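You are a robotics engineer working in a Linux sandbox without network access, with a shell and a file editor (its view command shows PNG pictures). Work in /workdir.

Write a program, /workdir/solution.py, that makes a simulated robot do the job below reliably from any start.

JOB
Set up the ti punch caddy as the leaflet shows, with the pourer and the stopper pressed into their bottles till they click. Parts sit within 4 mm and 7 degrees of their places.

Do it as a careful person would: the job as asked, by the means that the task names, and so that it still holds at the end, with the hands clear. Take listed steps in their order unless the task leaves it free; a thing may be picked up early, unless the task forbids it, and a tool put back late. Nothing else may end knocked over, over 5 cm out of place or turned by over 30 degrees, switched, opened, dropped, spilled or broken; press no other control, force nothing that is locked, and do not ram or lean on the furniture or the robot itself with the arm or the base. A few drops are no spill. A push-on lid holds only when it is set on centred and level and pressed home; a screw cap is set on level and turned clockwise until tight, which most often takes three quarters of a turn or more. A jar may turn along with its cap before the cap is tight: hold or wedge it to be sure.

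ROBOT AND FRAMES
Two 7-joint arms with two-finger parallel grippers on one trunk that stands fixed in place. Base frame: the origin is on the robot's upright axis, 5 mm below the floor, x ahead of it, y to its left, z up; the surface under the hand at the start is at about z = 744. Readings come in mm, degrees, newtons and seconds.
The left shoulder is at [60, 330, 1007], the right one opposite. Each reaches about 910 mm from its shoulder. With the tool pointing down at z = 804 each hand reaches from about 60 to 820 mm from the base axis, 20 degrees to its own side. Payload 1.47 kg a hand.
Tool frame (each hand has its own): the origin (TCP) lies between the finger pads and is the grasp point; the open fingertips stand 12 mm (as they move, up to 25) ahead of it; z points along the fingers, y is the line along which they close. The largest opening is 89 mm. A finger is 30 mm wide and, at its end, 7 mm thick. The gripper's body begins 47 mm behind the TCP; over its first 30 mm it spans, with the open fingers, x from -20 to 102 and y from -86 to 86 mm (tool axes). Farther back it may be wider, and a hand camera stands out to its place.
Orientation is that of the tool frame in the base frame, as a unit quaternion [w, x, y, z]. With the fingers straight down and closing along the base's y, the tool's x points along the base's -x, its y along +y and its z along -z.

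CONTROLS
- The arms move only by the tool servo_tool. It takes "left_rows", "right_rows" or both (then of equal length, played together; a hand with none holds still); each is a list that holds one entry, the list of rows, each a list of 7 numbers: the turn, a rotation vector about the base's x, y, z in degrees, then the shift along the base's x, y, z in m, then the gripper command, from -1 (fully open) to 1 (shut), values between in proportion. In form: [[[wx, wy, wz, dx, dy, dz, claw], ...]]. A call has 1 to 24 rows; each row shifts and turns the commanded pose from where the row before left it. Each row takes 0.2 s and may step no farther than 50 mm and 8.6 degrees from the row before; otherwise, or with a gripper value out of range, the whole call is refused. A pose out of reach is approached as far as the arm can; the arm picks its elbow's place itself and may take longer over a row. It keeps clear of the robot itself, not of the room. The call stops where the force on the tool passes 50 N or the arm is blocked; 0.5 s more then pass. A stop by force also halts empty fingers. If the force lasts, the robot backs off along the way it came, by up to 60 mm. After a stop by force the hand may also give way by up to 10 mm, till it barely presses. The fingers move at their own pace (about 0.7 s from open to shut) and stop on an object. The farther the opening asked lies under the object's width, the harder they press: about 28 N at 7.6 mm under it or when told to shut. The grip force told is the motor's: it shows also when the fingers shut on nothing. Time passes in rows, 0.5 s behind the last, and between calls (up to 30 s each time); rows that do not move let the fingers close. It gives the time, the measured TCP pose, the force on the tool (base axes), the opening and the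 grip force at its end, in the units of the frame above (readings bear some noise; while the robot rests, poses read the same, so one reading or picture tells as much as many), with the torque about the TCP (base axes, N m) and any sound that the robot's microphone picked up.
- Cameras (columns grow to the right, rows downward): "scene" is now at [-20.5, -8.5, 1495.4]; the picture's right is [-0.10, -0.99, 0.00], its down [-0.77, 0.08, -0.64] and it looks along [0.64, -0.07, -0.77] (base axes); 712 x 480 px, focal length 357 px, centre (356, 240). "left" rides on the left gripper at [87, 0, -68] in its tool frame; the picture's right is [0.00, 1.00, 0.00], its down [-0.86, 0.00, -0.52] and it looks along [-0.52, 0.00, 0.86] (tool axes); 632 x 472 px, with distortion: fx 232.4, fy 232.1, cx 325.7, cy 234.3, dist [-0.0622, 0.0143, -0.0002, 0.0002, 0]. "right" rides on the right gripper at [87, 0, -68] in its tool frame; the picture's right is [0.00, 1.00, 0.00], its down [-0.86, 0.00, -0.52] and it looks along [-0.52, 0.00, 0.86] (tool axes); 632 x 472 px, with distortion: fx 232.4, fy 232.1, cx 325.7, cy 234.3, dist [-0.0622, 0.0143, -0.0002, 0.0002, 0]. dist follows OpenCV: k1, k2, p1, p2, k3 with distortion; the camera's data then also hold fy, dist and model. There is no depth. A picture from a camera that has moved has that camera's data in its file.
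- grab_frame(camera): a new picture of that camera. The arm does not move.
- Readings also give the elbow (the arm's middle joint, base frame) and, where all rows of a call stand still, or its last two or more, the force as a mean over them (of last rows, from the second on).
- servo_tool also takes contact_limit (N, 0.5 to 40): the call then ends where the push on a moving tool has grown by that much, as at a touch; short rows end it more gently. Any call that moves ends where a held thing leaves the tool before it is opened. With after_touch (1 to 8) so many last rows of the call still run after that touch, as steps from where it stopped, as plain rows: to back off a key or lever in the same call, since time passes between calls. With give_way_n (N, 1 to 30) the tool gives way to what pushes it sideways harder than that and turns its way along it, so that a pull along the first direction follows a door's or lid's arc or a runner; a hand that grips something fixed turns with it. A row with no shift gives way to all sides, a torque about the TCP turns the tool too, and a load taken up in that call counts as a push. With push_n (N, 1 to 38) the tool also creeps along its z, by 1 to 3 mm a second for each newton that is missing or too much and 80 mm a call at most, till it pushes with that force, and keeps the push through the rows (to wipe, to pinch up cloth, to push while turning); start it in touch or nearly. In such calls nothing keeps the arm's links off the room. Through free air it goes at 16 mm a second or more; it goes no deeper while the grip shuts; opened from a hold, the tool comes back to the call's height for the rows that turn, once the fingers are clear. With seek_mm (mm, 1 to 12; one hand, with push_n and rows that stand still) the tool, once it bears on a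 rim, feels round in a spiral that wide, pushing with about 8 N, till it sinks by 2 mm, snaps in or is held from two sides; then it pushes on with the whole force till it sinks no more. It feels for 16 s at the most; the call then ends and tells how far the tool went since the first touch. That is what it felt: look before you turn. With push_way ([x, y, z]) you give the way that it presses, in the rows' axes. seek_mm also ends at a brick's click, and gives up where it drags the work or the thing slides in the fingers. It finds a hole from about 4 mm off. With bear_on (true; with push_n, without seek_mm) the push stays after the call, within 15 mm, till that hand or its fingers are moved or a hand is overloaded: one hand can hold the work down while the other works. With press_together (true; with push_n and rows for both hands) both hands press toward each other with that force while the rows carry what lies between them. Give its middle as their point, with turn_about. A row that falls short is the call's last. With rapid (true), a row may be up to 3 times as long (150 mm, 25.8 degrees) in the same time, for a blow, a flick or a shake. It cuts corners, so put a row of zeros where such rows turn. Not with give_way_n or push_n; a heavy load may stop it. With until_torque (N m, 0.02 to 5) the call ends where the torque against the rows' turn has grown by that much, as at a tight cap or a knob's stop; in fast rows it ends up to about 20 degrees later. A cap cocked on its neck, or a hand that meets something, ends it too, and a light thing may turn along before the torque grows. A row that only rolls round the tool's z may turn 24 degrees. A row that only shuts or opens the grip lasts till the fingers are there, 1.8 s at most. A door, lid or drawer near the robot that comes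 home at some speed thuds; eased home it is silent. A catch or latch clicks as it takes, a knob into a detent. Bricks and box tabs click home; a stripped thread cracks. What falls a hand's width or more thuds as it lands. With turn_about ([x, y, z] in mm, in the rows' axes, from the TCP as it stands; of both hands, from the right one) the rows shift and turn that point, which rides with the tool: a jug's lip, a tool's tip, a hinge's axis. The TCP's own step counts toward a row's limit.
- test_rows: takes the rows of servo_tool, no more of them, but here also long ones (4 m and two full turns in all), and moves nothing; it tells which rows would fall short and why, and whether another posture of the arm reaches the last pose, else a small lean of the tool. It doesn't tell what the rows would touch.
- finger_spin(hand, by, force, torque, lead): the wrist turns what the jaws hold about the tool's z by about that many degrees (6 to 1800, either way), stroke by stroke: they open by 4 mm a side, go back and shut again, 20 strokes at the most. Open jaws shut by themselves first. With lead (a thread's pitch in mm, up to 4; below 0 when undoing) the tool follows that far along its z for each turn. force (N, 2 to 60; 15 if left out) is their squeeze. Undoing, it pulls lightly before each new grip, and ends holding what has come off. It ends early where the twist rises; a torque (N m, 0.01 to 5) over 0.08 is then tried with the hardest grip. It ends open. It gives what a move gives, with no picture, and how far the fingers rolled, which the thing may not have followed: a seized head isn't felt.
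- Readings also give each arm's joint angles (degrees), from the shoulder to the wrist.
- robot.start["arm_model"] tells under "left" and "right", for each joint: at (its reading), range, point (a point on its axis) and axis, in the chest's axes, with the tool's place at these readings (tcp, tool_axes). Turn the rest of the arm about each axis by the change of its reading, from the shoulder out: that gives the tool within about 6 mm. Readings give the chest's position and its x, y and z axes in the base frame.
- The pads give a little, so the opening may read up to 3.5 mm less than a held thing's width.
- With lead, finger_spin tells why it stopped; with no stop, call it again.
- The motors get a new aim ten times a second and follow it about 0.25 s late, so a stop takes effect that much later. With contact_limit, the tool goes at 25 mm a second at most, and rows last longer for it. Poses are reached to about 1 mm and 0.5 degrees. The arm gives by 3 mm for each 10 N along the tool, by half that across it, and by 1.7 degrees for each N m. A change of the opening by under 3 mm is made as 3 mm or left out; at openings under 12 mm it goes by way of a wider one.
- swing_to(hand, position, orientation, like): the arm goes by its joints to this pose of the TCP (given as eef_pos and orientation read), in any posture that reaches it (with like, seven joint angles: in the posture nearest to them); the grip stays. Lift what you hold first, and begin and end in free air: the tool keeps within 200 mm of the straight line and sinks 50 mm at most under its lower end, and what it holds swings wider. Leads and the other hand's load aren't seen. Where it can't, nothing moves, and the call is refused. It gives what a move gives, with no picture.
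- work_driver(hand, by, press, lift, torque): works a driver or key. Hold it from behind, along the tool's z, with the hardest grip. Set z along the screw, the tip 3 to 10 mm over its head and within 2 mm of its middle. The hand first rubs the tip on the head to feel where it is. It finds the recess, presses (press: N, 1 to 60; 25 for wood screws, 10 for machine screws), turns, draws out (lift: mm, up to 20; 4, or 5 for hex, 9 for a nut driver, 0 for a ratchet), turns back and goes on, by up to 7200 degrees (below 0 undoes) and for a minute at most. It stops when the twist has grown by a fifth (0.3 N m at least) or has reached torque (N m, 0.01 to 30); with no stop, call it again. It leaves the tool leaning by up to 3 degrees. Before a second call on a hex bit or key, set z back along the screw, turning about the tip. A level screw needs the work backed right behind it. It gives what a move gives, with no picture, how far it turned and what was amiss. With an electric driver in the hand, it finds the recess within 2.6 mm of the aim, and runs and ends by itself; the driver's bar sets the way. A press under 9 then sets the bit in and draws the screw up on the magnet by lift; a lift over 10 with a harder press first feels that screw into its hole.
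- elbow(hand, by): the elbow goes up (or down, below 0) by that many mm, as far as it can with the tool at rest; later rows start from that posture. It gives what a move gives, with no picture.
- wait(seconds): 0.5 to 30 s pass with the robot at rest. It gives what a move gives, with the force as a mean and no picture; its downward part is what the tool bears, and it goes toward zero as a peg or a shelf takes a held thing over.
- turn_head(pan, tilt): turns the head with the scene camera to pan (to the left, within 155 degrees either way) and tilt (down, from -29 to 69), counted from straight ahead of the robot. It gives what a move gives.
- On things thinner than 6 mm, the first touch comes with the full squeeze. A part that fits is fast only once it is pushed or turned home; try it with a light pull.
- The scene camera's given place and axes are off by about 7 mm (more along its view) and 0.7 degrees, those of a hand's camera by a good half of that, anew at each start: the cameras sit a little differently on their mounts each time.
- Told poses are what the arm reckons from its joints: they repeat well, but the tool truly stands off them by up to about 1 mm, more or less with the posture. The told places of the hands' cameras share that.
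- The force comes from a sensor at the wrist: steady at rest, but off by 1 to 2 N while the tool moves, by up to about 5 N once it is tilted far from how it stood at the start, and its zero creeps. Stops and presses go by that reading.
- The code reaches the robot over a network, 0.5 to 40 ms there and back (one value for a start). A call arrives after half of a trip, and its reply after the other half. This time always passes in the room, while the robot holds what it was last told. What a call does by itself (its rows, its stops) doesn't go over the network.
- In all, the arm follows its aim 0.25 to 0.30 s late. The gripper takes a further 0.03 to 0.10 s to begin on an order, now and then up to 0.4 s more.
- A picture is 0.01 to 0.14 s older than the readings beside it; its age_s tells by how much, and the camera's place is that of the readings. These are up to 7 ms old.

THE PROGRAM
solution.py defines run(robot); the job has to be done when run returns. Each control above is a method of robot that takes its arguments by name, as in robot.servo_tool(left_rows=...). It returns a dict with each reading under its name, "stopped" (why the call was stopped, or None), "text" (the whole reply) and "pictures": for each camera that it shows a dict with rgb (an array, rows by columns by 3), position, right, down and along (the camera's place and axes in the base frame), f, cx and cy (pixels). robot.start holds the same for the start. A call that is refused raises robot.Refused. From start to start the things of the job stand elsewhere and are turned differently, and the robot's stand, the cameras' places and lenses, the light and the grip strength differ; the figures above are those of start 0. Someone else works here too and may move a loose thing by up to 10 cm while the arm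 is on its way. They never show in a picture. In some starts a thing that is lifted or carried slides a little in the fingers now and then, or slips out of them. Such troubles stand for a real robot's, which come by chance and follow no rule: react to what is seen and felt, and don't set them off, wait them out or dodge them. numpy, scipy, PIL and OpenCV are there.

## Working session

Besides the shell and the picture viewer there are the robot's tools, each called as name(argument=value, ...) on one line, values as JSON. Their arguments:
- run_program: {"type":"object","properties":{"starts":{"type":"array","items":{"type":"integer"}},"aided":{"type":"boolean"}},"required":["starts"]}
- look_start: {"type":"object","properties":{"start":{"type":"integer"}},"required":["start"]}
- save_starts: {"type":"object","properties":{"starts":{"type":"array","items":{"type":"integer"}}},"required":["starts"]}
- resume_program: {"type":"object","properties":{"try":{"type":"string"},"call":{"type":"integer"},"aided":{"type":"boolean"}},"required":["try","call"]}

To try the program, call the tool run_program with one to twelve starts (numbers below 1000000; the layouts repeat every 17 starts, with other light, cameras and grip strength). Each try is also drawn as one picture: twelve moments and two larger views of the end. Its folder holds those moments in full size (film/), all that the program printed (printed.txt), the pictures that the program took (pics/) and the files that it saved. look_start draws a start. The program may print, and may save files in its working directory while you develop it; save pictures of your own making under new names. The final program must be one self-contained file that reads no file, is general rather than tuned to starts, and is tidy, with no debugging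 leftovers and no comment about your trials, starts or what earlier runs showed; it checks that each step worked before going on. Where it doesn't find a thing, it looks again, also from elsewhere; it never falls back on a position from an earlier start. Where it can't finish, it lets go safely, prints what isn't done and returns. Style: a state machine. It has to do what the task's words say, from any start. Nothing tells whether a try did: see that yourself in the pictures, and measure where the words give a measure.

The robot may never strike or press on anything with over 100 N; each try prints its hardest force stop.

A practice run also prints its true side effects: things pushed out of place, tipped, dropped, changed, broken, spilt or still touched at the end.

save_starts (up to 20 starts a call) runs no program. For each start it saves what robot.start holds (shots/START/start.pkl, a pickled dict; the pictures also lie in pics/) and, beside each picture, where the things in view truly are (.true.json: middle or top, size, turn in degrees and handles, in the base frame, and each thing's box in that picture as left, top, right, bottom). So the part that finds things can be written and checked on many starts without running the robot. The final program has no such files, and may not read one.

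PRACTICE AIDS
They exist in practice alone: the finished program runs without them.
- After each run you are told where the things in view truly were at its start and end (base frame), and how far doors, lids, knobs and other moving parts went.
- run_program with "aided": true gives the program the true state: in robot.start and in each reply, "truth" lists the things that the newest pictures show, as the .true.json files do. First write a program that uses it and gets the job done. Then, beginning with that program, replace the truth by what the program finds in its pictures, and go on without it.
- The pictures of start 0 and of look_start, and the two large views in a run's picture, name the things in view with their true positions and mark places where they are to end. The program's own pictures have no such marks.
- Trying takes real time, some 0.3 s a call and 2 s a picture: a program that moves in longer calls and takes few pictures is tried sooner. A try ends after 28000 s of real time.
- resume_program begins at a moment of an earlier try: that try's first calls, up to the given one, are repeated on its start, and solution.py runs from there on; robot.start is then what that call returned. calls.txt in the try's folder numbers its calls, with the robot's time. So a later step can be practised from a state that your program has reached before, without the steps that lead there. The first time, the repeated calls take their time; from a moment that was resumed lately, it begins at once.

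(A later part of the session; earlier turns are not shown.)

```bash
cd /workdir && cat src/10_base.py src/50_scene.py
```

```text
import itertools
from collections import Counter
from copy import copy
from dataclasses import dataclass, replace
from enum import Enum, auto
from functools import cached_property, lru_cache, reduce

import cv2
import numpy as np
from scipy.spatial import cKDTree
from scipy.spatial.transform import Rotation

HANDS = ("left", "right")
UP = np.array([0.0, 0.0, 1.0])


# ---------------------------------------------------------------- geometry
# Lengths are in mm and angles in degrees. A pose is a 4 x 4 matrix.

def unit(v):
    v = np.asarray(v, float)
    return v / np.maximum(np.linalg.norm(v, axis=-1, keepdims=True), 1e-12)


def dot(a, b):
    return (a * b).sum(-1)


def wrap(angle, period=360.0):
    return (angle + period / 2) % period - period / 2


def shift(x=0.0, y=0.0, z=0.0):
    T = np.eye(4)
    T[:3, 3] = x, y, z
    return T


def turn(axis, angle):
    """The pose (or poses, for an array of angles) turned about "x", "y" or "z"."""
    a = np.radians(angle)
    i, j = {"x": (1, 2), "y": (2, 0), "z": (0, 1)}[axis]
    T = np.zeros(np.shape(a) + (4, 4)) + np.eye(4)
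    T[..., i, i] = T[..., j, j] = np.cos(a)
    T[..., j, i] = np.sin(a)
    T[..., i, j] = -np.sin(a)
    return T


def inv(T):
    return np.linalg.inv(T)


def apply(T, points):
    return np.asarray(points, float) @ T[:3, :3].T + T[:3, 3]


def nudged(T, step):
    """T shifted by step[:3] and turned about its own origin by step[3:], in outer axes."""
    out = T.copy()
    out[:3, :3] = cv2.Rodrigues(np.radians(np.asarray(step[3:], float)))[0] @ T[:3, :3]
    out[:3, 3] += step[:3]
    return out


def difference(A, B):
    """The step for which nudged(A, step) is B."""
    spin = Rotation.from_matrix(B[:3, :3] @ A[:3, :3].T).as_rotvec(degrees=True)
    return np.r_[B[:3, 3] - A[:3, 3], spin]


def heading(v):
    return float(np.degrees(np.arctan2(v[1], v[0])))


def lean(T):
    """How far the z axis of a pose is from upright."""
    return np.degrees(np.arccos(np.clip(T[..., 2, 2], -1, 1)))


def pointing(azimuth, tilt):
    """Tool attitude: fingers `tilt` from straight down toward `azimuth`, camera on top."""
    return turn("z", azimuth) @ turn("y", -tilt) @ turn("x", 180)


def ring(radius, z, count, x=0.0):
    a = np.arange(count) * 2 * np.pi / count
    return np.c_[x + radius * np.cos(a), radius * np.sin(a), np.full(count, float(z))]


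def line(a, b, count, trim=0.0):
    return np.asarray(a, float) + np.linspace(trim, 1 - trim, count)[:, None] * np.subtract(b, a)


# ------------------------------------------------------------------- scene

AREA = ((250, 1200), (-750, 750))                       # where the table may lie
POSE_ERROR = (0.45, 0.45, 0.45, 0.05, 0.05, 0.05)       # of the tool, from one view to another
RANGE_ERROR = 1.5                                       # of a thing's distance, as its size tells it
ON_TABLE = (8, 8, 0, 0, 0, 5)                           # how far a thing may be off its guessed pose
PROPPED = (8, 8, 4, 3, 3, 5)
IN_SEAT = (1.2, 1.2, 0.7, 0.2, 0.2, 0)
LEANING = (0.7, 0.7, 0.7, 2, 2, 0)
FIRM = (0.3, 1, 0.3, 0.12, 0.12, 0.12)                  # in the fingers, in the tool's axes
SLID = (3, 1, 3, 1, 6, 1)
SUNK = (0.6, 0.6, 3, 0.2, 0.2, 0.2)
UNMOVED = (0.7, 0.7, 0.3, 0, 0, 0.15)
LEANS = np.vstack([ring(1.3 * k, 0, max(6 * k, 1)) for k in range(5)])
GOOD_TURN, GOOD_LEAN = 3.5, 1.8                         # of a part in its seat
GOOD_OFFSET = (3.3, 3.3, 2.2)                           # of a part in a shallow recess
MERITS = (0.47, 0.4, 0.33)                              # of colours times edges, as more views come in
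CANDIDATES = 4                                          # how many doubtful places a search brings up
UNSEEN = 0.3                                            # what a hidden point counts for


class Place(Enum):
    """Where a loose thing may have come to rest."""
    TABLE = auto()
    BOARD = auto()
    PROPPED = auto()


def grid(limits, pitch):
    axes = [np.arange(low, high + pitch / 2, pitch) for low, high in limits]
    return np.stack(np.meshgrid(*axes, indexing="ij"), axis=-1).reshape(-1, len(axes)).astype(float)


def shown(colour, points, looks):
    """The share of the visible points, along the last axis, that show the colour."""
    total, count = 0.0, 0.0
    for view, cover in looks:
        uv = view.project(points)
        seen = view.sees(points, cover, uv)
        total, count = total + dot(sample(view.colour(colour), uv), seen), count + seen.sum(-1)
    lacking = np.maximum(0.3 * len(looks) * points.shape[-2] - count, 0)
    return (total + UNSEEN * lacking) / (count + lacking)


def likeness(probes, poses, looks):
    """How well the pictures show the probes' colours at each pose, from 0 to 1."""
    shares = [shown(colour, points @ poses[:, :3, :3].transpose(0, 2, 1) + poses[:, None, :3, 3], looks)
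              for colour, points in probes]
    return np.exp(np.log(np.maximum(shares, 0.01)).mean(0))


class Scene:
    """What the hands' cameras have found out about the table and the things on it."""

    def __init__(self):
        self.cameras = {hand: Camera() for hand in HANDS}
        self.table = 740.0
        self.outline = None
        self.things = {}

    def others(self, *names):
        return [thing for name, thing in self.things.items() if name not in names]

    def seat(self, name):
        seat = self.things[PARTS[name].base].pose @ PARTS[name].seat
        return spun(seat, heading(self.things["caddy"].pose[:, 0]) - heading(seat[:, 0]))

    def seated(self, name, pose=None):
        """Whether the part stands in its seat, however it is turned."""
        if name not in PARTS or not {name, PARTS[name].base} <= self.things.keys():
            return False
        pose = self.things[name].pose if pose is None else pose
        limits = GOOD_OFFSET if PARTS[name].shallow else 16
        return np.linalg.norm((pose - self.seat(name))[:3, 3] / limits) < 1 and lean(pose) < 15

    def leans(self, name):
        return KINDS[name].tall and lean(self.things[name].pose) > GOOD_LEAN

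    def misturn(self, name):
        """By how much a seated part is turned from how it should stand."""
        angle = heading(self.things[name].pose[:, 0]) - heading(self.things["caddy"].pose[:, 0])
        return wrap(angle, PARTS[name].period) if PARTS[name].period else 0.0

    def put(self, name, pose):
        """Notes a thing's pose; the parts seated in it go along."""
        change = pose @ inv(self.things[name].pose)
        for other, part in PARTS.items():
            if part.base == name and other in self.things and self.seated(other):
                self.put(other, change @ self.things[other].pose)
        self.things[name].pose = pose

    def hover(self, name, pose):
        """The pose above this one at which the part is clear of what it stands in or lies against."""
        rise = PARTS[name].depth if self.seated(name, pose) else 35 * (lean(pose) > 45)
        return shift(z=HOVER + rise) @ pose

    def inset(self, spots):
        """How far inside the table's edge the spots lie."""
        inward = unit(np.roll(self.outline, -1, axis=0) - self.outline)[:, ::-1] * (-1, 1)
        return dot(spots[:, None] - self.outline, inward).min(1)

    def room(self, spots, name):
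        """How far the spots lie from all things but the named one, as seen from above."""
        clouds = [apply(thing.pose, thing.kind.shape.cloud)[:, :2] for thing in self.others(name)]
        return cKDTree(np.vstack(clouds + [np.zeros((1, 2))])).query(spots)[0]

    def ledge(self, spots):
        """The height of the board that lies at each spot; 0 where the table is bare."""
        heights = np.zeros(len(spots))
        for board in (self.things[name] for name in ("caddy", "block") if name in self.things):
            local = (spots - board.pose[:2, 3]) @ board.pose[:2, :2]
            corner = board.kind.shape.cloud.max(0)
            heights[(np.abs(local) < corner[:2]).all(1)] = corner[2]
        return heights

    def find_table(self, views):
        spots = grid(AREA, 10)
        points = np.c_[spots, np.full(len(spots), self.table)][:, None] + ring(4, 0, 3)
        bare = spots[shown("table", points, [(view, view.cover()) for view in views]) > 0.55]
        self.outline = cv2.convexHull(bare.astype(np.float32))[:, 0] if len(bare) > 500 else None
        return self.outline is not None

    def find_mounts(self, views):
        """Places each camera on its hand by where the open fingers appear."""
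        for camera in self.cameras.values():
            own = [view for view in views if view.camera is camera]
            view, told = own[0], inv(camera.told)
            edge = finger_edges(view.width).edges(camera.told[:3, 3])
            points, ahead = apply(told, edge[:, :3]), apply(told, edge[:, :3] + edge[:, 3:])
            normal = 1.5 * unit(view.pixels(ahead) - view.pixels(points))[:, ::-1] * (1, -1)
            shifts = grid(((-14, 14), (-12, 12), (-12, 16)), 1.2) * (1, 1, 1.6)
            uv = view.pixels(points - shifts[:, None])
            image = np.log(np.mean([v.image for v in own], axis=0) + 10)
            contrast = np.linalg.norm(sample(image, uv + normal) - sample(image, uv - normal), axis=-1)
            camera.mount = camera.told @ shift(*shifts[np.minimum(contrast, 1).mean(1).argmax()])

    def calibrate(self, views):
        """Measures the cameras' mounts and the table's height on the fingers and the caddy."""
        caddy, cameras = self.things["caddy"], list(self.cameras.values())

        def mounts(x):
            return {c: nudged(c.mount, step) for c, step in zip(cameras, x.reshape(-1, 6))}

        def place(x):
            mount, pose = mounts(x), nudged(caddy.pose, x[12:18])
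            return [inv(nudged(view.tool, error) @ mount[view.camera]) @ pose
                    for view, error in zip(views, x[18:].reshape(-1, 6))
                    ] + [inv(mount[view.camera]) for view in views]

        tracks = [(view, caddy.kind.shape, view.cover(self.others("caddy"))) for view in views]
        tracks += [(view, finger_edges(view.width), None) for view in views]
        sigma = (3, 3, 3, 0.3, 0.3, 0.3) * 2 + (9, 9, 9, 0, 0, 3) + POSE_ERROR * len(views)
        x, met = fit_edges(tracks, place, sigma, (9, 7, 5, 3, 2, 1.5))
        if met > 0.6:
            for camera, mount in mounts(x).items():
                camera.mount = mount
            caddy.pose = nudged(caddy.pose, x[12:18])
            self.table = caddy.pose[2, 3]
        return met > 0.6

    def orient(self, views):
        """Finds the table and the caddy, and measures the cameras on them."""
        self.find_mounts(views)
        if not self.find_table(views):
            return False
        pose, score = next(self.search("caddy", views))
        self.things["caddy"] = Thing(KINDS["caddy"], pose)
        return score > 0.4 and self.calibrate(views)

    def search(self, name, views, place=Place.TABLE, near=None):
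        """The poses at which a thing's colours show best, and how well."""
        kind, looks, best = KINDS[name], self.looks(name, views), 0
        raised, propped = place is Place.BOARD, place is Place.PROPPED
        rests = kind.props if propped else kind.rests if near is None else kind.rests_like(self.things[name].pose)
        spots = grid(AREA if near is None else [(c - 130, c + 130) for c in near[:2]], kind.pitch[0])
        room = self.room(spots, name)
        free = self.ledge(spots) > 0 if raised else room < 70 if propped else (room > 9) & (self.inset(spots) > 20)
        spots = np.c_[spots, np.zeros(len(spots))][free]
        for rest in rests if free.any() else ():
            base = shift(z=self.table) @ kind.resting(rest)
            probes, (pitch, turning) = kind.seen(rest).probes, kind.seen(rest).pitch

            def poses(places):
                T = turn("z", places[:, 2]) @ base
                T[:, :2, 3] += places[:, :2]
                T[:, 2, 3] += raised and self.ledge(places[:, :2])
                return T.astype(np.float32)

            def fittest(places, probes, count):
                score = likeness(probes, poses(places), looks)
                order = np.argsort(-score)[:count]
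                return places[order[score[order] >= 0.3 * score.max()]], score.max()

            likely, _ = fittest(spots, probes[:1], 100 * turning)
            for _ in range(CANDIDATES):
                places, tries = likely, np.arange(0, 360, turning)[:, None] * UP
                for scale, count in zip((1, 0.6, 0.4, 0.2, 0.1, 0.05), (30, 30, 10, 3, 1, 1)):
                    places, score = fittest((places[:, None] + tries).reshape(-1, 3), probes, count)
                    tries = grid([(-1, 1)] * 3, 1) * (pitch, pitch, turning) * scale
                yield poses(places)[0].astype(float), score
                likely = likely[np.linalg.norm((likely - places)[:, :2], axis=1) > 30 + 40 * propped]
                best = max(best, score)
                if (best > 0.7 and not propped) or not len(likely):
                    break

    def refine(self, name, pose, views, sigma=ON_TABLE, about=None, roll=0, reaches=(6, 4, 3, 2, 1.5)):
        """Fits a thing's edges; returns its pose and the share of its edges that were met.

        sigma is its freedom in the frame `about`, and roll that around its own axis.
        """
        about = shift(*pose[:3, 3]) if about is None else about
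        sights = [np.r_[unit((about - view.pose)[:3, 3]), 0, 0, 0] for view in views]
        errors = np.r_[np.multiply(POSE_ERROR, len(views) > 1), RANGE_ERROR]

        def moved(x):
            return about @ nudged(np.eye(4), x[:6]) @ inv(about) @ pose @ turn("z", x[6])

        def place(x):
            return [inv(nudged(view.pose, error[:6] + error[6] * sight)) @ moved(x)
                    for view, sight, error in zip(views, sights, x[7:].reshape(-1, 7))]

        kind = KINDS[name].seen(pose)
        shape = kind.look or kind.shape
        reaches = (20, 12, *reaches) if shape.colour else reaches
        tracks = [(view, shape, cover) for view, cover in self.looks(name, views)]
        x, met = fit_edges(tracks, place, np.r_[sigma, roll, np.tile(errors, len(views))], reaches)
        return moved(x), met

    def looks(self, name, views):
        return [(view, view.cover(self.others(name))) for view in views]

    def evidence(self, name, pose, views):
        return likeness(KINDS[name].seen(pose).probes, pose[None], self.looks(name, views))[0]

    def find(self, name, views, merit=0.26, places=(Place.TABLE,), near=None, rival=0):
        """Searches for a thing and notes where it is, unless a rival fit meets more of its edges."""
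        best = None
        for place in places:
            for guess, score in self.search(name, views, place, near):
                if score > merit and (near is None or score > 0.6):
                    pose, met = self.refine(name, guess, views, PROPPED if place is Place.PROPPED else ON_TABLE)
                    if met > max(0.45, rival) and score * met > merit:
                        best, merit = pose, score * met
            if merit > MERITS[0]:
                break
        if best is not None:
            self.things.setdefault(name, Thing(KINDS[name], best))
            self.put(name, best)
            self.read_label(name, views)
        return best is not None

    def track(self, name, views, sigma, turns=((0, 0, 0),), least=0.5, roll=0):
        """Measures a thing anew close to where it was, trying each of these turns about its own axes."""
        guesses = [self.things[name].pose @ nudged(np.eye(4), np.r_[0, 0, 0, vector]) for vector in turns]
        fits = [self.refine(name, guess, views, sigma, roll=roll) for guess in guesses]
        pose, met = max(fits, key=lambda fit: fit[1])
        if met > least:
            self.put(name, pose)
        return met > least

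    def track_seated(self, name, views):
        """Measures where a part stands in its seat, and whether a tall one leans."""
        if not KINDS[name].tall:
            return self.track(name, views, IN_SEAT)
        return (self.track(name, views, IN_SEAT, least=0.75)
                or self.track(name, views, LEANING, LEANS, least=0.45))

    def track_held(self, name, view):
        """Measures how a part lies in the fingers; false if it does not show there."""
        pose, pads = self.things[name].pose, view.tool @ shift(z=15)
        roll = 3 * (lean(pose) > 45 and bool(PARTS[name].period))
        guesses = [(pose @ turn("z", angle), FIRM, pads, abs(angle) / 300)
                   for angle in ((0, -12, 12, -24, 24, -36, 36) if roll else (0,))]
        guesses += [(shift(z=-drop) @ pose, SUNK, shift(*pads[:3, 3]), 0.14) for drop in range(3, 28, 5)]
        guesses += [(pads @ shift(x, 0, z) @ turn("y", angle) @ inv(pads) @ pose, SLID, pads, 0.3)
                    for x, z, angle in itertools.product((0, -6, 6), (0, -6, 6), (0, -14, 14))]
        best, merit = pose, 0
        for guess, sigma, about, doubt in guesses:
            if merit < 0.88 - doubt and not (doubt and PARTS[name].soft):
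                fitted, met = self.refine(name, guess, [view], sigma, about, roll)
                if met - doubt > merit + 0.02:
                    best, merit = fitted, met - doubt
        if merit > 0.35:
            self.things[name].pose = best
        return merit > 0.35 or (PARTS[name].soft and self.evidence(name, pose, [view]) > 0.35)

    def measure(self, name, views):
        """Measures how a part stands and is turned in its seat; false if the views leave that open."""
        if PARTS[name].shallow:
            self.track(PARTS[name].base, views, UNMOVED)
        period, there = PARTS[name].period, self.track_seated(name, views)
        if KINDS[name].label or not period:
            return there and self.read_label(name, views)
        sigma, leans = (LEANING, LEANS[:19]) if KINDS[name].tall else (IN_SEAT, LEANS[:1])
        turns = [tilt + angle * UP for tilt in leans for angle in range(0, period, 12)]
        return self.track(name, views, sigma, turns, least=0.6, roll=10)

    def locate(self, name, views):
        """Measures a part that rests in its seat or on the table, or finds it nearby."""
        pose = self.things[name].pose
        if self.seated(name):
            return self.track_seated(name, views)
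        lying, best, merit = lean(pose) > 45, pose, 0
        guesses = [(self.rested(name, rest, angle), 0.08 * rank)
                   for rank, rest in enumerate(KINDS[name].rests_like(pose)) for angle in {0, -3 * lying, 3 * lying}]
        for guess, doubt in guesses + [(pose, 0.02)]:
            fitted, met = self.refine(name, guess, views, (3, 3, 0.3, 0, 0, 5 * lying))
            if met - doubt > merit:
                best, merit = fitted, met - doubt
        middle = apply(pose, KINDS[name].shape.cloud).mean(0)
        if merit < 0.75 and self.find(name, views, near=middle, rival=merit + 0.15):
            return True
        there = merit > 0.55 or (merit > 0.38 and merit * self.evidence(name, best, views) > 0.2)
        if there:
            self.put(name, best)
        return there

    def account_for(self, name, views, merit):
        """Finds a thing by a fit of that merit; at the least merit, it may also show faintly where it was."""
        known, seated = name in self.things, self.seated(name)
        if name not in PARTS:
            return (known and self.locate(name, views)) or self.find(name, views, merit)
        if seated and self.refine(name, self.things[name].pose, views, UNMOVED)[1] > 0.8:
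            return True
        return ((seated and self.track_seated(name, views)) or (known and self.find_seated(name, views))
                or self.find(name, views, MERITS[0] if seated else merit, Place)
                or (known and merit == MERITS[-1] and self.locate(name, views)))

    def find_seated(self, name, views):
        """Whether a part has fallen into its seat."""
        pose, met = self.refine(name, self.seat(name), views, (4, 4, 2, 1, 1, 0))
        if met > 0.55:
            self.things[name].pose = pose
        return met > 0.55

    def settle(self, name, inserted):
        """Lets a released part sink into its seat or onto the table."""
        thing = self.things[name]
        if inserted:
            seat = self.seat(name)
            thing.pose = spun(seat, heading(thing.pose[:, 0]) - heading(seat[:, 0]))
        else:
            thing.pose = self.rested(name, thing.kind.rests_like(thing.pose)[0])

    def rested(self, name, rest, angle=0):
        """A thing's pose if it comes to rest in that way on what is under it, turned by the angle."""
        T = self.things[name].pose @ inv(rest)
        height = self.table + (name in PARTS) * self.ledge(T[None, :2, 3])[0]
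        return shift(*T[:2, 3], height) @ turn("z", heading(T[:, 0]) + angle) @ KINDS[name].resting(rest)

    def watch(self, view, handled):
        """Follows loose things, other than the handled one, that the view shows to have been moved."""
        for name, thing in self.things.items():
            if name == handled or self.seated(name):
                continue
            points = apply(thing.pose, thing.kind.shape.cloud)
            if view.sees(points, view.cover(self.others(name))).mean() > 0.7:
                met = self.refine(name, thing.pose, [view])[1] if self.evidence(name, thing.pose, [view]) < 0.35 else 1
                if met < 0.55:
                    self.find(name, [view], near=points.mean(0), rival=met + 0.2)

    def read_label(self, name, views):
        """Turns a standing bottle so that its label is where it shows; true if sure enough to act on."""
        thing, score = self.things[name], np.zeros(360)
        if not thing.kind.label or lean(thing.pose) > 15:
            return True
        radius, weights = thing.kind.label
        for view in views:
            pose, _ = self.refine(name, thing.pose, [view], IN_SEAT, reaches=(3, 2, 1.5))
            behind = [other for other in PARTS if self.seated(other)
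                      and dot((self.things[other].pose - pose)[:2, 3], (view.pose - pose)[:2, 3]) < 0]
            cover = view.cover(self.others(name, *behind))
            toward = unit(apply(inv(pose), view.pose[:3, 3]) - ring(radius, 50, 360)) * (1, 1, 0)
            facing = (np.clip(2 * dot(unit(toward), ring(1, 0, 360)) - 0.9, 0, 1)
                      * np.clip(3 * np.linalg.norm(toward, axis=1) - 1, 0, 1))
            points = apply(pose, np.stack([ring(radius, z, 360) for z in weights]))
            tones = sample(np.dstack(view.tones), view.project(points))
            signal = np.einsum("zat,zt->a", tones, list(weights.values()))
            vote = np.clip(signal, -1, 1) * facing * view.sees(points, cover).all(0)
            score += sum(np.roll(vote, 90 + k) for k in range(-LABEL_ARC, LABEL_ARC + 1))
        best = np.argmax(score - 0.02 * np.abs(wrap(np.arange(360))))
        thing.pose = thing.pose @ turn("z", best)
        rivals = np.abs(wrap(np.arange(360) - best)) > max(9, abs(self.misturn(name)) / 2)
        return score[best] - score[rivals].max() > 3
```

```bash
cd /workdir && cat src/35_things.py src/40_view.py
```

```text
# ------------------------------------------------------------------ things

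@dataclass(eq=False)
class Kind:
    """What is known of a thing beforehand, in its own frame."""
    shape: Shape
    probes: list                    # (colour, points); the first does not depend on its turn
    pitch: tuple                    # steps of the search for it, in mm and degrees
    rests: tuple = (np.eye(4),)     # the ways it can rest on the table
    look: Shape = None              # what shows in pictures, where that is not its shape
    label: tuple = None             # the radius and the weights of its label
    fallen: "Kind" = None           # its probes and look when it lies, where those differ

    def seen(self, pose):
        return self.fallen if self.fallen and lean(pose) > 45 else self

    @property
    def tall(self):
        return self.shape.cloud[:, 2].max() > 100

    def rests_like(self, pose):
        """The rests that lean about like the pose, the likest first."""
        rests = sorted(self.rests, key=lambda rest: -dot(rest[2, :3], pose[2, :3]))
        return [rest for rest in rests if abs(lean(rest) - lean(rests[0])) < 9]

    @property
    def props(self):
        """The ways in which a tall thing may lie with one end on something else."""
        return [turn("y", angle) @ self.rests[-1] for angle in (-19, -13, -7, 7, 13, 19)] if self.tall else []

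    def resting(self, rest):
        return shift(z=-apply(rest, self.shape.cloud)[:, 2].min()) @ rest


@dataclass(eq=False)
class Thing:
    kind: Kind
    pose: np.ndarray


def spine(low, high, count=4):
    return line(low * UP, high * UP, count)


def border(x, y, z, count=8):
    ends = [line((s * x, -y / 2, z), (s * x, y / 2, z), 3) for s in (-1, 1)]
    return np.vstack(ends + [line((-x, s * y, z), (x, s * y, z), count) for s in (-1, 1)])


def board(length, depth, height, holes=()):
    return Shape([Slab(length, (-depth / 2, height), (depth / 2, height), height, 6)],
                 [round_edge(r, height - 0.5, int(8 + r), x) for x, r in holes])


def bottle(radius, shoulder, neck_radius, neck, top, level, liquid, label):
    body = Shape([Cone(0, shoulder, radius), Cone(shoulder, neck, radius, neck_radius), Cone(neck, top, neck_radius)])
    foil = Cone(neck, top - 4, neck_radius)
    beside = [("table", spine(10, neck, 5) + (0, side * (radius + 13), 0)) for side in (-1, 1)]
    fallen = Kind(
        body,
        [("not table", ring(10, level / 2, 4)), ("warm", spine(10, level - 5, 8)), ("warm", spine(neck + 4, top - 8)),
         ("not warm", spine(-22, top + 16, 2)), *beside],
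        (8, 10), look=Shape([Cone(6, level, radius - 3.8), foil], colour="warm", slack=1))
    marks = [round_edge(radius - 3.8, level, 48), round_edge(neck_radius, top - 4, 24),
             round_edge(neck_radius - 0.2, top, 12)]
    return Kind(
        body,
        [(liquid, ring(radius - 8, level, 8)), ("foil", spine(neck - 6, neck + 8)),
         ("not table", spine(top - 8, top, 2)), ("table", ring(radius + 16, level, 12))],
        (8, 360), (np.eye(4), LYING @ shift(z=-level / 2)), Shape([foil], marks), (radius + 0.2, label), fallen)


def page(across, heights):
    return np.vstack([line((-across, 0.56 * z - 97, z), (across, 0.56 * z - 97, z), 6) for z in heights])


LYING = turn("y", 90)
SEATS = {"rum": -121.9, "syrup": -47.8, "lime": 20.9, "glass": 89.4, "stick": 145}      # along the caddy
BORES = {"rum": 26.85, "syrup": 22.1, "glass": 23.4, "stick": 3.95}                     # radii of the deep seats
BEND, SPOUT = (-1.7, 0, 43), (-12.1, 0, 60)
PRONGS = ring(14.8, 191.4, 5)

# A label spans LABEL_ARC to either side of its bottle's -y. It is told from the glass by the tones
# at some heights, weighted as here: on the label their sum is positive.
LABEL_ARC = 70
RUM_LABEL = dict.fromkeys((39, 43), (-1.15, -0.2, -1.25)) | dict.fromkeys((49, 52), (-0.25, -0.05, 1.45))
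SYRUP_LABEL = dict.fromkeys((44, 61), (0.2, -2.15, 1.25)) | {71: (-1.25, 1.8, -1.65)}

KINDS = {
    "caddy": Kind(
        board(336, 90, 36, [(SEATS[name], radius) for name, radius in BORES.items()]),
        [("walnut", ring(30, 36, 6)), ("walnut", border(160, 37, 36)), ("table", border(186, 66, 0)),
         ("hollow", np.vstack([ring(17, 36, 8, SEATS[name]) for name in ("rum", "syrup", "glass")]))],
        (14, 10)),
    "leaflet": Kind(
        Shape([Slab(420, (0.56 * z - 97, z), (0.56 * z - 60, z + 66), 2, 15) for z in range(1, 200, 66)]
              + [Slab(420, (-97, 2), (97, 2), 2, 30), Slab(260, (15, 200), (97, 2), 2, 30)]),
        [("paper", ring(30, 170, 4)), ("paper", page(200, (10, 90, 170, 255))),
         ("not paper", np.vstack([page(200, (-18, 283)), page(228, (40, 130, 220))[[0, 5, 6, 11, 12, 17]]]))],
        (25, 10), look=Shape([Slab(420, (-97, 2), (51, 265), 2, 15)])),
    "block": Kind(
        board(180, 52, 29),
        [("pale", ring(16, 29, 6)), ("pale", border(85, 21, 29)), ("not pale", border(106, 42, 15))],
        (8, 10)),
    "rum": bottle(26, 108, 12.6, 140, 170, 97.6, "amber", RUM_LABEL),
    "syrup": bottle(21, 75, 11.3, 102.5, 125, 69.8, "ruby", SYRUP_LABEL),
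    "lime": Kind(
        Shape([Dome(25.4, 24)], colour="lime", slack=2),
        [("lime", ring(18, 6, 8)), ("not lime", ring(34, 6, 8))],
        (8, 360)),
    "stopper": Kind(
        Shape([Cone(-14.5, -13, 5, 6), Cone(-13, 0, 6), Cone(0, 12.5, 11.9), Cone(12.5, 14, 11.9, 10.5)]),
        [("red", spine(6, 8, 2)), ("red", ring(8, 8, 6)), ("cork", spine(-13, -8, 3))],
        (5, 20), tuple(turn("y", a) @ shift(z=-7) for a in (90, 180))),
    "pourer": Kind(
        Shape([Cone(-17.6, -15.5, 5.6, 6.9), Cone(-15.5, 0, 6.9), Cone(0, 12, 12.75), Cone(12, 16.5, 12.3, 4),
               Cone(16.5, 38, 4.1, 3.55), Cone(38, BEND, 3.55, 3.35), Cone(BEND, SPOUT, 3.35, 2.3, 3)]),
        [("black", ring(7, 5, 4)), ("black", np.vstack([ring(9, 5, 6), spine(-16, -8)])),
         ("steel", np.vstack([spine(22, 42), line(BEND, SPOUT, 4, 0.15)])),
         ("not black", np.vstack([ring(21, 5, 8), ring(8, 28, 4), spine(-30, -26, 2)]))],
        (5, 8), tuple(LYING @ turn("z", a) @ shift(z=-5) for a in (148, -148))),
    "stick": Kind(
        Shape([Cone(0, 4, 2.2, 3.6), Cone(4, 185.5, 3.6)] + [Cone(185.5, p, 1.75, weight=1.5) for p in PRONGS]),
        [("pale", spine(90, 94, 2)), ("pale", spine(20, 180, 9)), ("cork", ring(9, 189, 5)),
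         ("cork", spine(3, 8, 2)), ("not cork", spine(-9, -5, 2)),
         ("not cork", np.vstack([ring(14, z, 4)[1::2] for z in (10, 60, 110, 160)]))],
        (5, 4), (turn("y", 86.6) @ shift(z=-92), turn("y", 87.4) @ turn("z", 36) @ shift(z=-92))),
    "glass": Kind(
        Shape([Cone(0, 70, 21, 28)]),
        [("rim", ring(27.5, 67, 12)), ("rim", ring(27.5, 67, 30)),
         ("not rim", np.vstack([ring(17, 67, 8), ring(38, 67, 12)])), ("table", ring(14, 50, 6))],
        (4, 20), (np.eye(4), turn("y", 84.3) @ shift(z=-68)),
        Shape([], [round_edge(28, 70, 48), round_edge(27.25, 62.8, 32)])),
}


@dataclass
class Part:
    """Where a part belongs, and how it can be held.

    A hold is the tool's tilt from the part's axis, a height on that axis, and how far that point
    lies from the fingertips and from the pads' lower side. A pinch only serves to move a lying
    part to a better spot: it is a height on the axis, the width there, and the jaws' skew.
    """
    base: str                       # the thing that takes it
    seat: np.ndarray                # its pose in that thing's frame
    depth: float                    # how far it goes in
    entered: float                  # the height over its seat below which it may be let go
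    period: int                     # the turn after which it looks the same; 0 if it is round
    width: float                    # at a hold
    holds: list
    pinches: tuple = ()
    cap: float = 0                  # the height at which it is pressed home, if it has to be
    twists: tuple = ()              # its holds once it is seated, where those differ
    belly: tuple = None             # the width and the holds once it has fallen, where those differ
    soft: bool = False

    @property
    def shallow(self):
        """Whether its height does not tell if it is in its seat or on the rim."""
        return self.depth < self.entered


def neck_holds(z, half):
    shares = (0, 1, 2), (15, 0.9, 1.5), (30, 0.85, 1.1), (45, 0.85, 0.85), (60, 1.1, 0.85), (75, 1.3, 0.9)
    return [(tilt, z, half * tip, min(half * side, 15)) for tilt, tip, side in shares]


def belly_holds(z):
    return [(tilt, z, 12, 15) for tilt in (45, 60, 75, 90)]


def collar_holds(z):
    return [(90, z, 9, 8), (75, z, 5.5, 13), (60, z, 6, 22), (45, z, 6, 23), (25, z, 4, 10), (0, z, 5, 15)]


PARTS = {
    "rum": Part("caddy", shift(SEATS["rum"], 0, 14), 24, 10, 360, 24.6, neck_holds(158, 12),
                belly=(52, belly_holds(75))),
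    "pourer": Part("rum", shift(z=170), 18, 13.5, 360, 25.6, collar_holds(6),
                   [(6, 25.6, 0), (6, 28, 25), (-10, 13.8, 0), (30, 6.4, 0)], 15,
                   [(0, 6, 3.5, 15), (15, 6, 3, 10), (30, 7, 4, 8), (45, 7, 4, 6), (90, 6, 9, 3.5)]),
    "syrup": Part("caddy", shift(SEATS["syrup"], 0, 18), 20, 9, 360, 22.2, neck_holds(116, 9),
                  belly=(42, belly_holds(53))),
    "stopper": Part("syrup", shift(z=125), 15, 11, 0, 23.6, collar_holds(7),
                    [(8, 23.6, 0), (-9, 12, 0), (7, 27, 30), (7, 26.5, 45),
                     (1.3, 32, 60), (0.7, 32, 70), (0.2, 30.5, 80), (0, 29, 90)], 14),
    "lime": Part("caddy", shift(SEATS["lime"], 0, 33), 5, 9, 0, 51,
                 [(0, 6, 3, 15), (15, 7.5, 3, 8), (30, 8.5, 4, 6), (45, 9.2, 5, 5), (60, 8.6, 6, 4)], soft=True),
    "glass": Part("caddy", shift(SEATS["glass"], 0, 24), 14, 7, 0, 56,
                  [(tilt, 68, 16, 15) for tilt in range(0, 61, 15)] + [(75, 54, 14, 15), (90, 50, 14, 15)]),
    "stick": Part("caddy", shift(SEATS["stick"], 0, 7), 31, 15, 72, 7,
                  [(90, 125, 6.5, 15), (90, 100, 5, 15), (75, 145, 5.5, 19), (60, 150, 5.5, 23)],
                  [(height, 7, 0) for height in (162, 150, 110, 70, 25)]),
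}

# From where a seated part is measured: the height looked at, the camera's distance and elevation,
# its best bearings in the part's frame, and the least number of such views.
AROUND = range(0, 360, 30)
SIGHTS = {
    "rum": (90, 180, 42, (-25, -155), 1),
    "pourer": (25, 105, 42, (150, 210, 180, 300, 330), 2),
    "syrup": (60, 160, 42, (-25, -155), 1),
    "stopper": (5, 130, 55, AROUND, 0),
    "lime": (10, 150, 45, AROUND, 2),
    "glass": (55, 170, 62, AROUND, 0),
    "stick": (175, 120, 55, AROUND, 1),
}


# ------------------------------------------------------------------- views

FAR = 1000.0

# Ranges of redness, blueness and lightness, as logarithms and against the table's own colour.
COLOURS = {
    "table": ((-0.7, 0.17), (-0.22, 0.3), (-1.3, 0.7)),
    "walnut": ((0.5, 1.1), (-0.55, 0.0), (-0.75, 0.1)),
    "hollow": ((0.4, 1.3), (-1.0, 0.1), (-4.0, -0.65)),
    "pale": ((0.26, 0.62), (-0.45, -0.13), (-0.25, 0.9)),
    "cork": ((0.33, 1.0), (-0.8, -0.13), (-1.0, 0.9)),
    "warm": ((0.3, 1.6), (-2.0, 0.06), (-1.2, 0.9)),
    "paper": ((0.25, 0.62), (-0.16, 0.14), (-0.35, 0.9)),
    "amber": ((0.42, 0.8), (-1.5, -0.45), (-0.1, 0.7)),
    "ruby": ((0.62, 1.2), (-0.7, 0.1), (-0.85, -0.2)),
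    "foil": ((0.15, 0.65), (-1.3, -0.55), (-1.0, -0.3)),
    "black": ((0.05, 0.65), (-0.3, 0.25), (-4.0, -0.5)),
    "steel": ((0.15, 0.55), (-0.14, 0.4), (-0.75, 0.9)),
    "lime": ((-0.5, 0.24), (-3.0, -0.45), (-0.9, 0.7)),
    "red": ((1.15, 4.0), (-1.2, 0.5), (-3.0, 0.0)),
}
GLAZED = ("amber", "ruby", "foil")      # these wash out when seen from steeply above


def sample(image, uv):
    """The image's values at pixel positions of shape (..., 2); zero outside the image."""
    flat = np.clip(uv, -9, 9999).reshape(-1, 2).astype(np.float32)
    grid = np.resize(flat, (len(flat) // 512 + 1, 512, 2))
    values = cv2.remap(image, grid, None, cv2.INTER_LINEAR)
    return values.reshape(-1, *image.shape[2:])[:len(flat)].reshape(uv.shape[:-1] + image.shape[2:])


class Camera:
    """Where a hand's camera sits on the tool: as it is told, and as it is measured."""

    def __init__(self):
        self.told = shift(87.5, 0.3, -68.7) @ turn("y", -31.13) @ turn("z", 90)
        self.mount = self.told


class View:
    """One picture of a hand's camera, with the state of that hand."""

    def __init__(self, picture, camera, position, width):
        self.camera, self.width = camera, width
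        axes = Rotation.from_matrix(np.c_[picture["right"], picture["down"], picture["along"]])
        self.tool = shift(*position)
        self.tool[:3, :3] = axes.as_matrix() @ camera.told[:3, :3].T
        self.focal = np.array([picture["f"], picture.get("fy", picture["f"])])
        self.centre = np.array([picture["cx"], picture["cy"]])
        self.distortion = picture.get("dist", np.zeros(5))
        self.image = cv2.GaussianBlur(picture["rgb"].astype(np.float32), (0, 0), 0.6)
        self.maps = {}

    @cached_property
    def tones(self):
        """Redness, blueness and lightness of each pixel against the table, the teal expanse."""
        red, green, blue = cv2.split(np.log(self.image + 4))
        tones = np.array([red - green, blue - green, green])
        teal = (tones[0] < -0.11) & (np.abs(tones[1] + 0.15) < 0.18) & (green > 3.7)
        if teal.sum() < 500:
            return tones - np.float32([-0.22, -0.14, 4.75])[:, None, None]
        return tones - np.median(tones[:, teal], axis=1)[:, None, None]

    def colour(self, name):
        """How much each pixel is of that colour, from 0 to 1."""
        if name not in self.maps:
            if name.startswith("not "):
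                found = 1 - self.colour(name[4:])
            elif name == "rim":
                dull = self.tones[2] + self.tones[1] - self.tones[0]
                ridge = cv2.morphologyEx(dull, cv2.MORPH_BLACKHAT, np.ones((7, 7)))
                found = np.clip(4 * ridge - 0.2, 0, 1)
            else:
                inside = [np.minimum(tone - low, high - tone)
                          for tone, (low, high) in zip(self.tones, COLOURS[name])]
                found = np.clip(np.min(inside, axis=0) / 0.12 + 0.5, 0, 1)
            if name in GLAZED:
                found = np.maximum(found, 0.35 * self.colour("not table"))
            self.maps[name] = cv2.GaussianBlur(found, (0, 0), 0.7)
        return self.maps[name]

    @property
    def pose(self):
        return self.tool @ self.camera.mount

    def pixels(self, points):
        """Where points, given in the camera's frame, appear."""
        k1, k2, p1, p2, _ = self.distortion
        depth = np.maximum(points[..., 2], 1)
        x, y = points[..., 0] / depth, points[..., 1] / depth
        r2 = np.minimum(x * x + y * y, 5)
        gain = 1 + (k1 + k2 * r2) * r2 + 2 * (p1 * y + p2 * x)
        return np.stack([x * gain + p2 * r2, y * gain + p1 * r2], axis=-1) * self.focal + self.centre

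    def project(self, points):
        return self.pixels(apply(inv(self.pose), points))

    def cover(self, things=()):
        """For each pixel, how far below the camera the view is sure to be free of these things."""
        height = self.pose[2, 3]
        hulls = [(height - hull[:, 2].max(), hull) for thing in things
                 for hull in (apply(thing.pose, piece.hull) for piece in thing.kind.shape.pieces)]
        hulls += [(-FAR, apply(self.tool, corners(solid))) for solid in gripper(self.width)[:9]]
        free = np.zeros(self.image.shape[:2], np.float32)
        free[3:-3, 3:-3] = 2 * FAR
        for drop, hull in sorted(hulls, key=lambda entry: -entry[0]):
            local = apply(inv(self.pose), hull)
            if local[:, 2].min() > 5:
                outline = cv2.convexHull(self.pixels(local).round().astype(np.int32))
                cv2.fillConvexPoly(free, outline, FAR + drop)
        return cv2.erode(free, np.ones((5, 5)))

    def sees(self, points, cover, uv=None):
        uv = self.project(points) if uv is None else uv
        return sample(cover, uv) > FAR + self.pose[2, 3] - points[..., 2]

    def cross_edge(self, uv, normal, reach, colour):
        """The offset and strength of the likeliest edge along each normal, of that colour if one is named."""
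        steps = np.arange(-reach - 1, reach + 1.01, 0.5)
        across = uv[:, None] + normal[:, None] * steps[:, None]
        sideways = normal[:, None, ::-1] * (-1, 1)
        profile = sum(sample(self.image, across + k * sideways) for k in (-1, 0, 1)) / 3
        slope = np.linalg.norm(profile[:, 2:] - profile[:, :-2], axis=2)
        if colour:
            sides = [sample(self.colour(colour), across[:, 1:-1] + k * normal[:, None]) for k in (-2.5, 2.5)]
            slope *= np.clip(3 * np.abs(sides[0] - sides[1]) - 0.5, 0, 1)
        before, here, after = slope[:, :-2], slope[:, 1:-1], slope[:, 2:]
        peaks = here * (here >= before) * (here >= after)
        merit = peaks / (peaks + 12) * np.exp(-(steps[2:-2] / reach) ** 2)
        best = np.arange(len(uv)), merit.argmax(1)
        bend = np.minimum(before - 2 * here + after, -1e-6)
        return steps[2:-2][best[1]] + 0.25 * np.clip((before - after) / bend, -1, 1)[best], peaks[best]


def fit_edges(tracks, place, sigma, reaches):
    """Finds the x, about zero within sigma, that lays the shapes' edges on the pictures' edges.

    tracks lists (view, shape, cover), and place(x) each shape's pose in its camera's frame.
    Returns x and the share of the visible edges that were met.
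    """
    sigma = np.maximum(sigma, 1e-4)
    x = np.zeros(len(sigma))
    for reach in reaches:
        points, normals, found, weights, near = [], [], [], [], []
        for (view, shape, cover), T in zip(tracks, place(x)):
            edge = shape.edges(inv(T)[:3, 3])
            if cover is not None:
                edge = edge[view.sees(apply(view.pose @ T, edge[:, :3]), cover)]
            uv = view.pixels(apply(T, edge[:, :3]))
            normal = unit(view.pixels(apply(T, edge[:, :3] + 0.1 * edge[:, 3:])) - uv)[:, ::-1] * (1, -1)
            offset, strength = view.cross_edge(uv, normal, reach, shape.colour)
            points.append(edge[:, :3])
            normals.append(normal)
            found.append(uv + normal * offset[:, None])
            weights.append(np.clip((strength - 3) / 15, 0, 1))
            near.append(np.maximum(0.9, shape.slack * view.focal[0] / apply(T, edge[:, :3])[:, 2]))
        normals, found, weights = np.vstack(normals), np.vstack(found), np.hstack(weights)

        def misses(x):
            uv = [track[0].pixels(apply(T, p)) for track, T, p in zip(tracks, place(x), points)]
            return dot(np.vstack(uv) - found, normals)

        miss = misses(x)
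        J = np.stack([(misses(x + 1e-3 * e) - miss) / 1e-3 for e in np.eye(len(x))], axis=1)
        step = np.zeros(len(x))
        for _ in range(8):
            w = 4 * weights / (1 + ((miss + J @ step) / (reach / 3)) ** 2) ** 2
            H = J.T @ (J * w[:, None]) + np.diag(sigma ** -2)
            step = -np.linalg.solve(H, J.T @ (w * miss) + x / sigma ** 2)
        x = x + step
    met = (np.abs(miss + J @ step) < np.hstack(near)) & (weights > 0.1)
    return x, met.sum() / max(len(met), 12 * min(len(tracks), 10))
```

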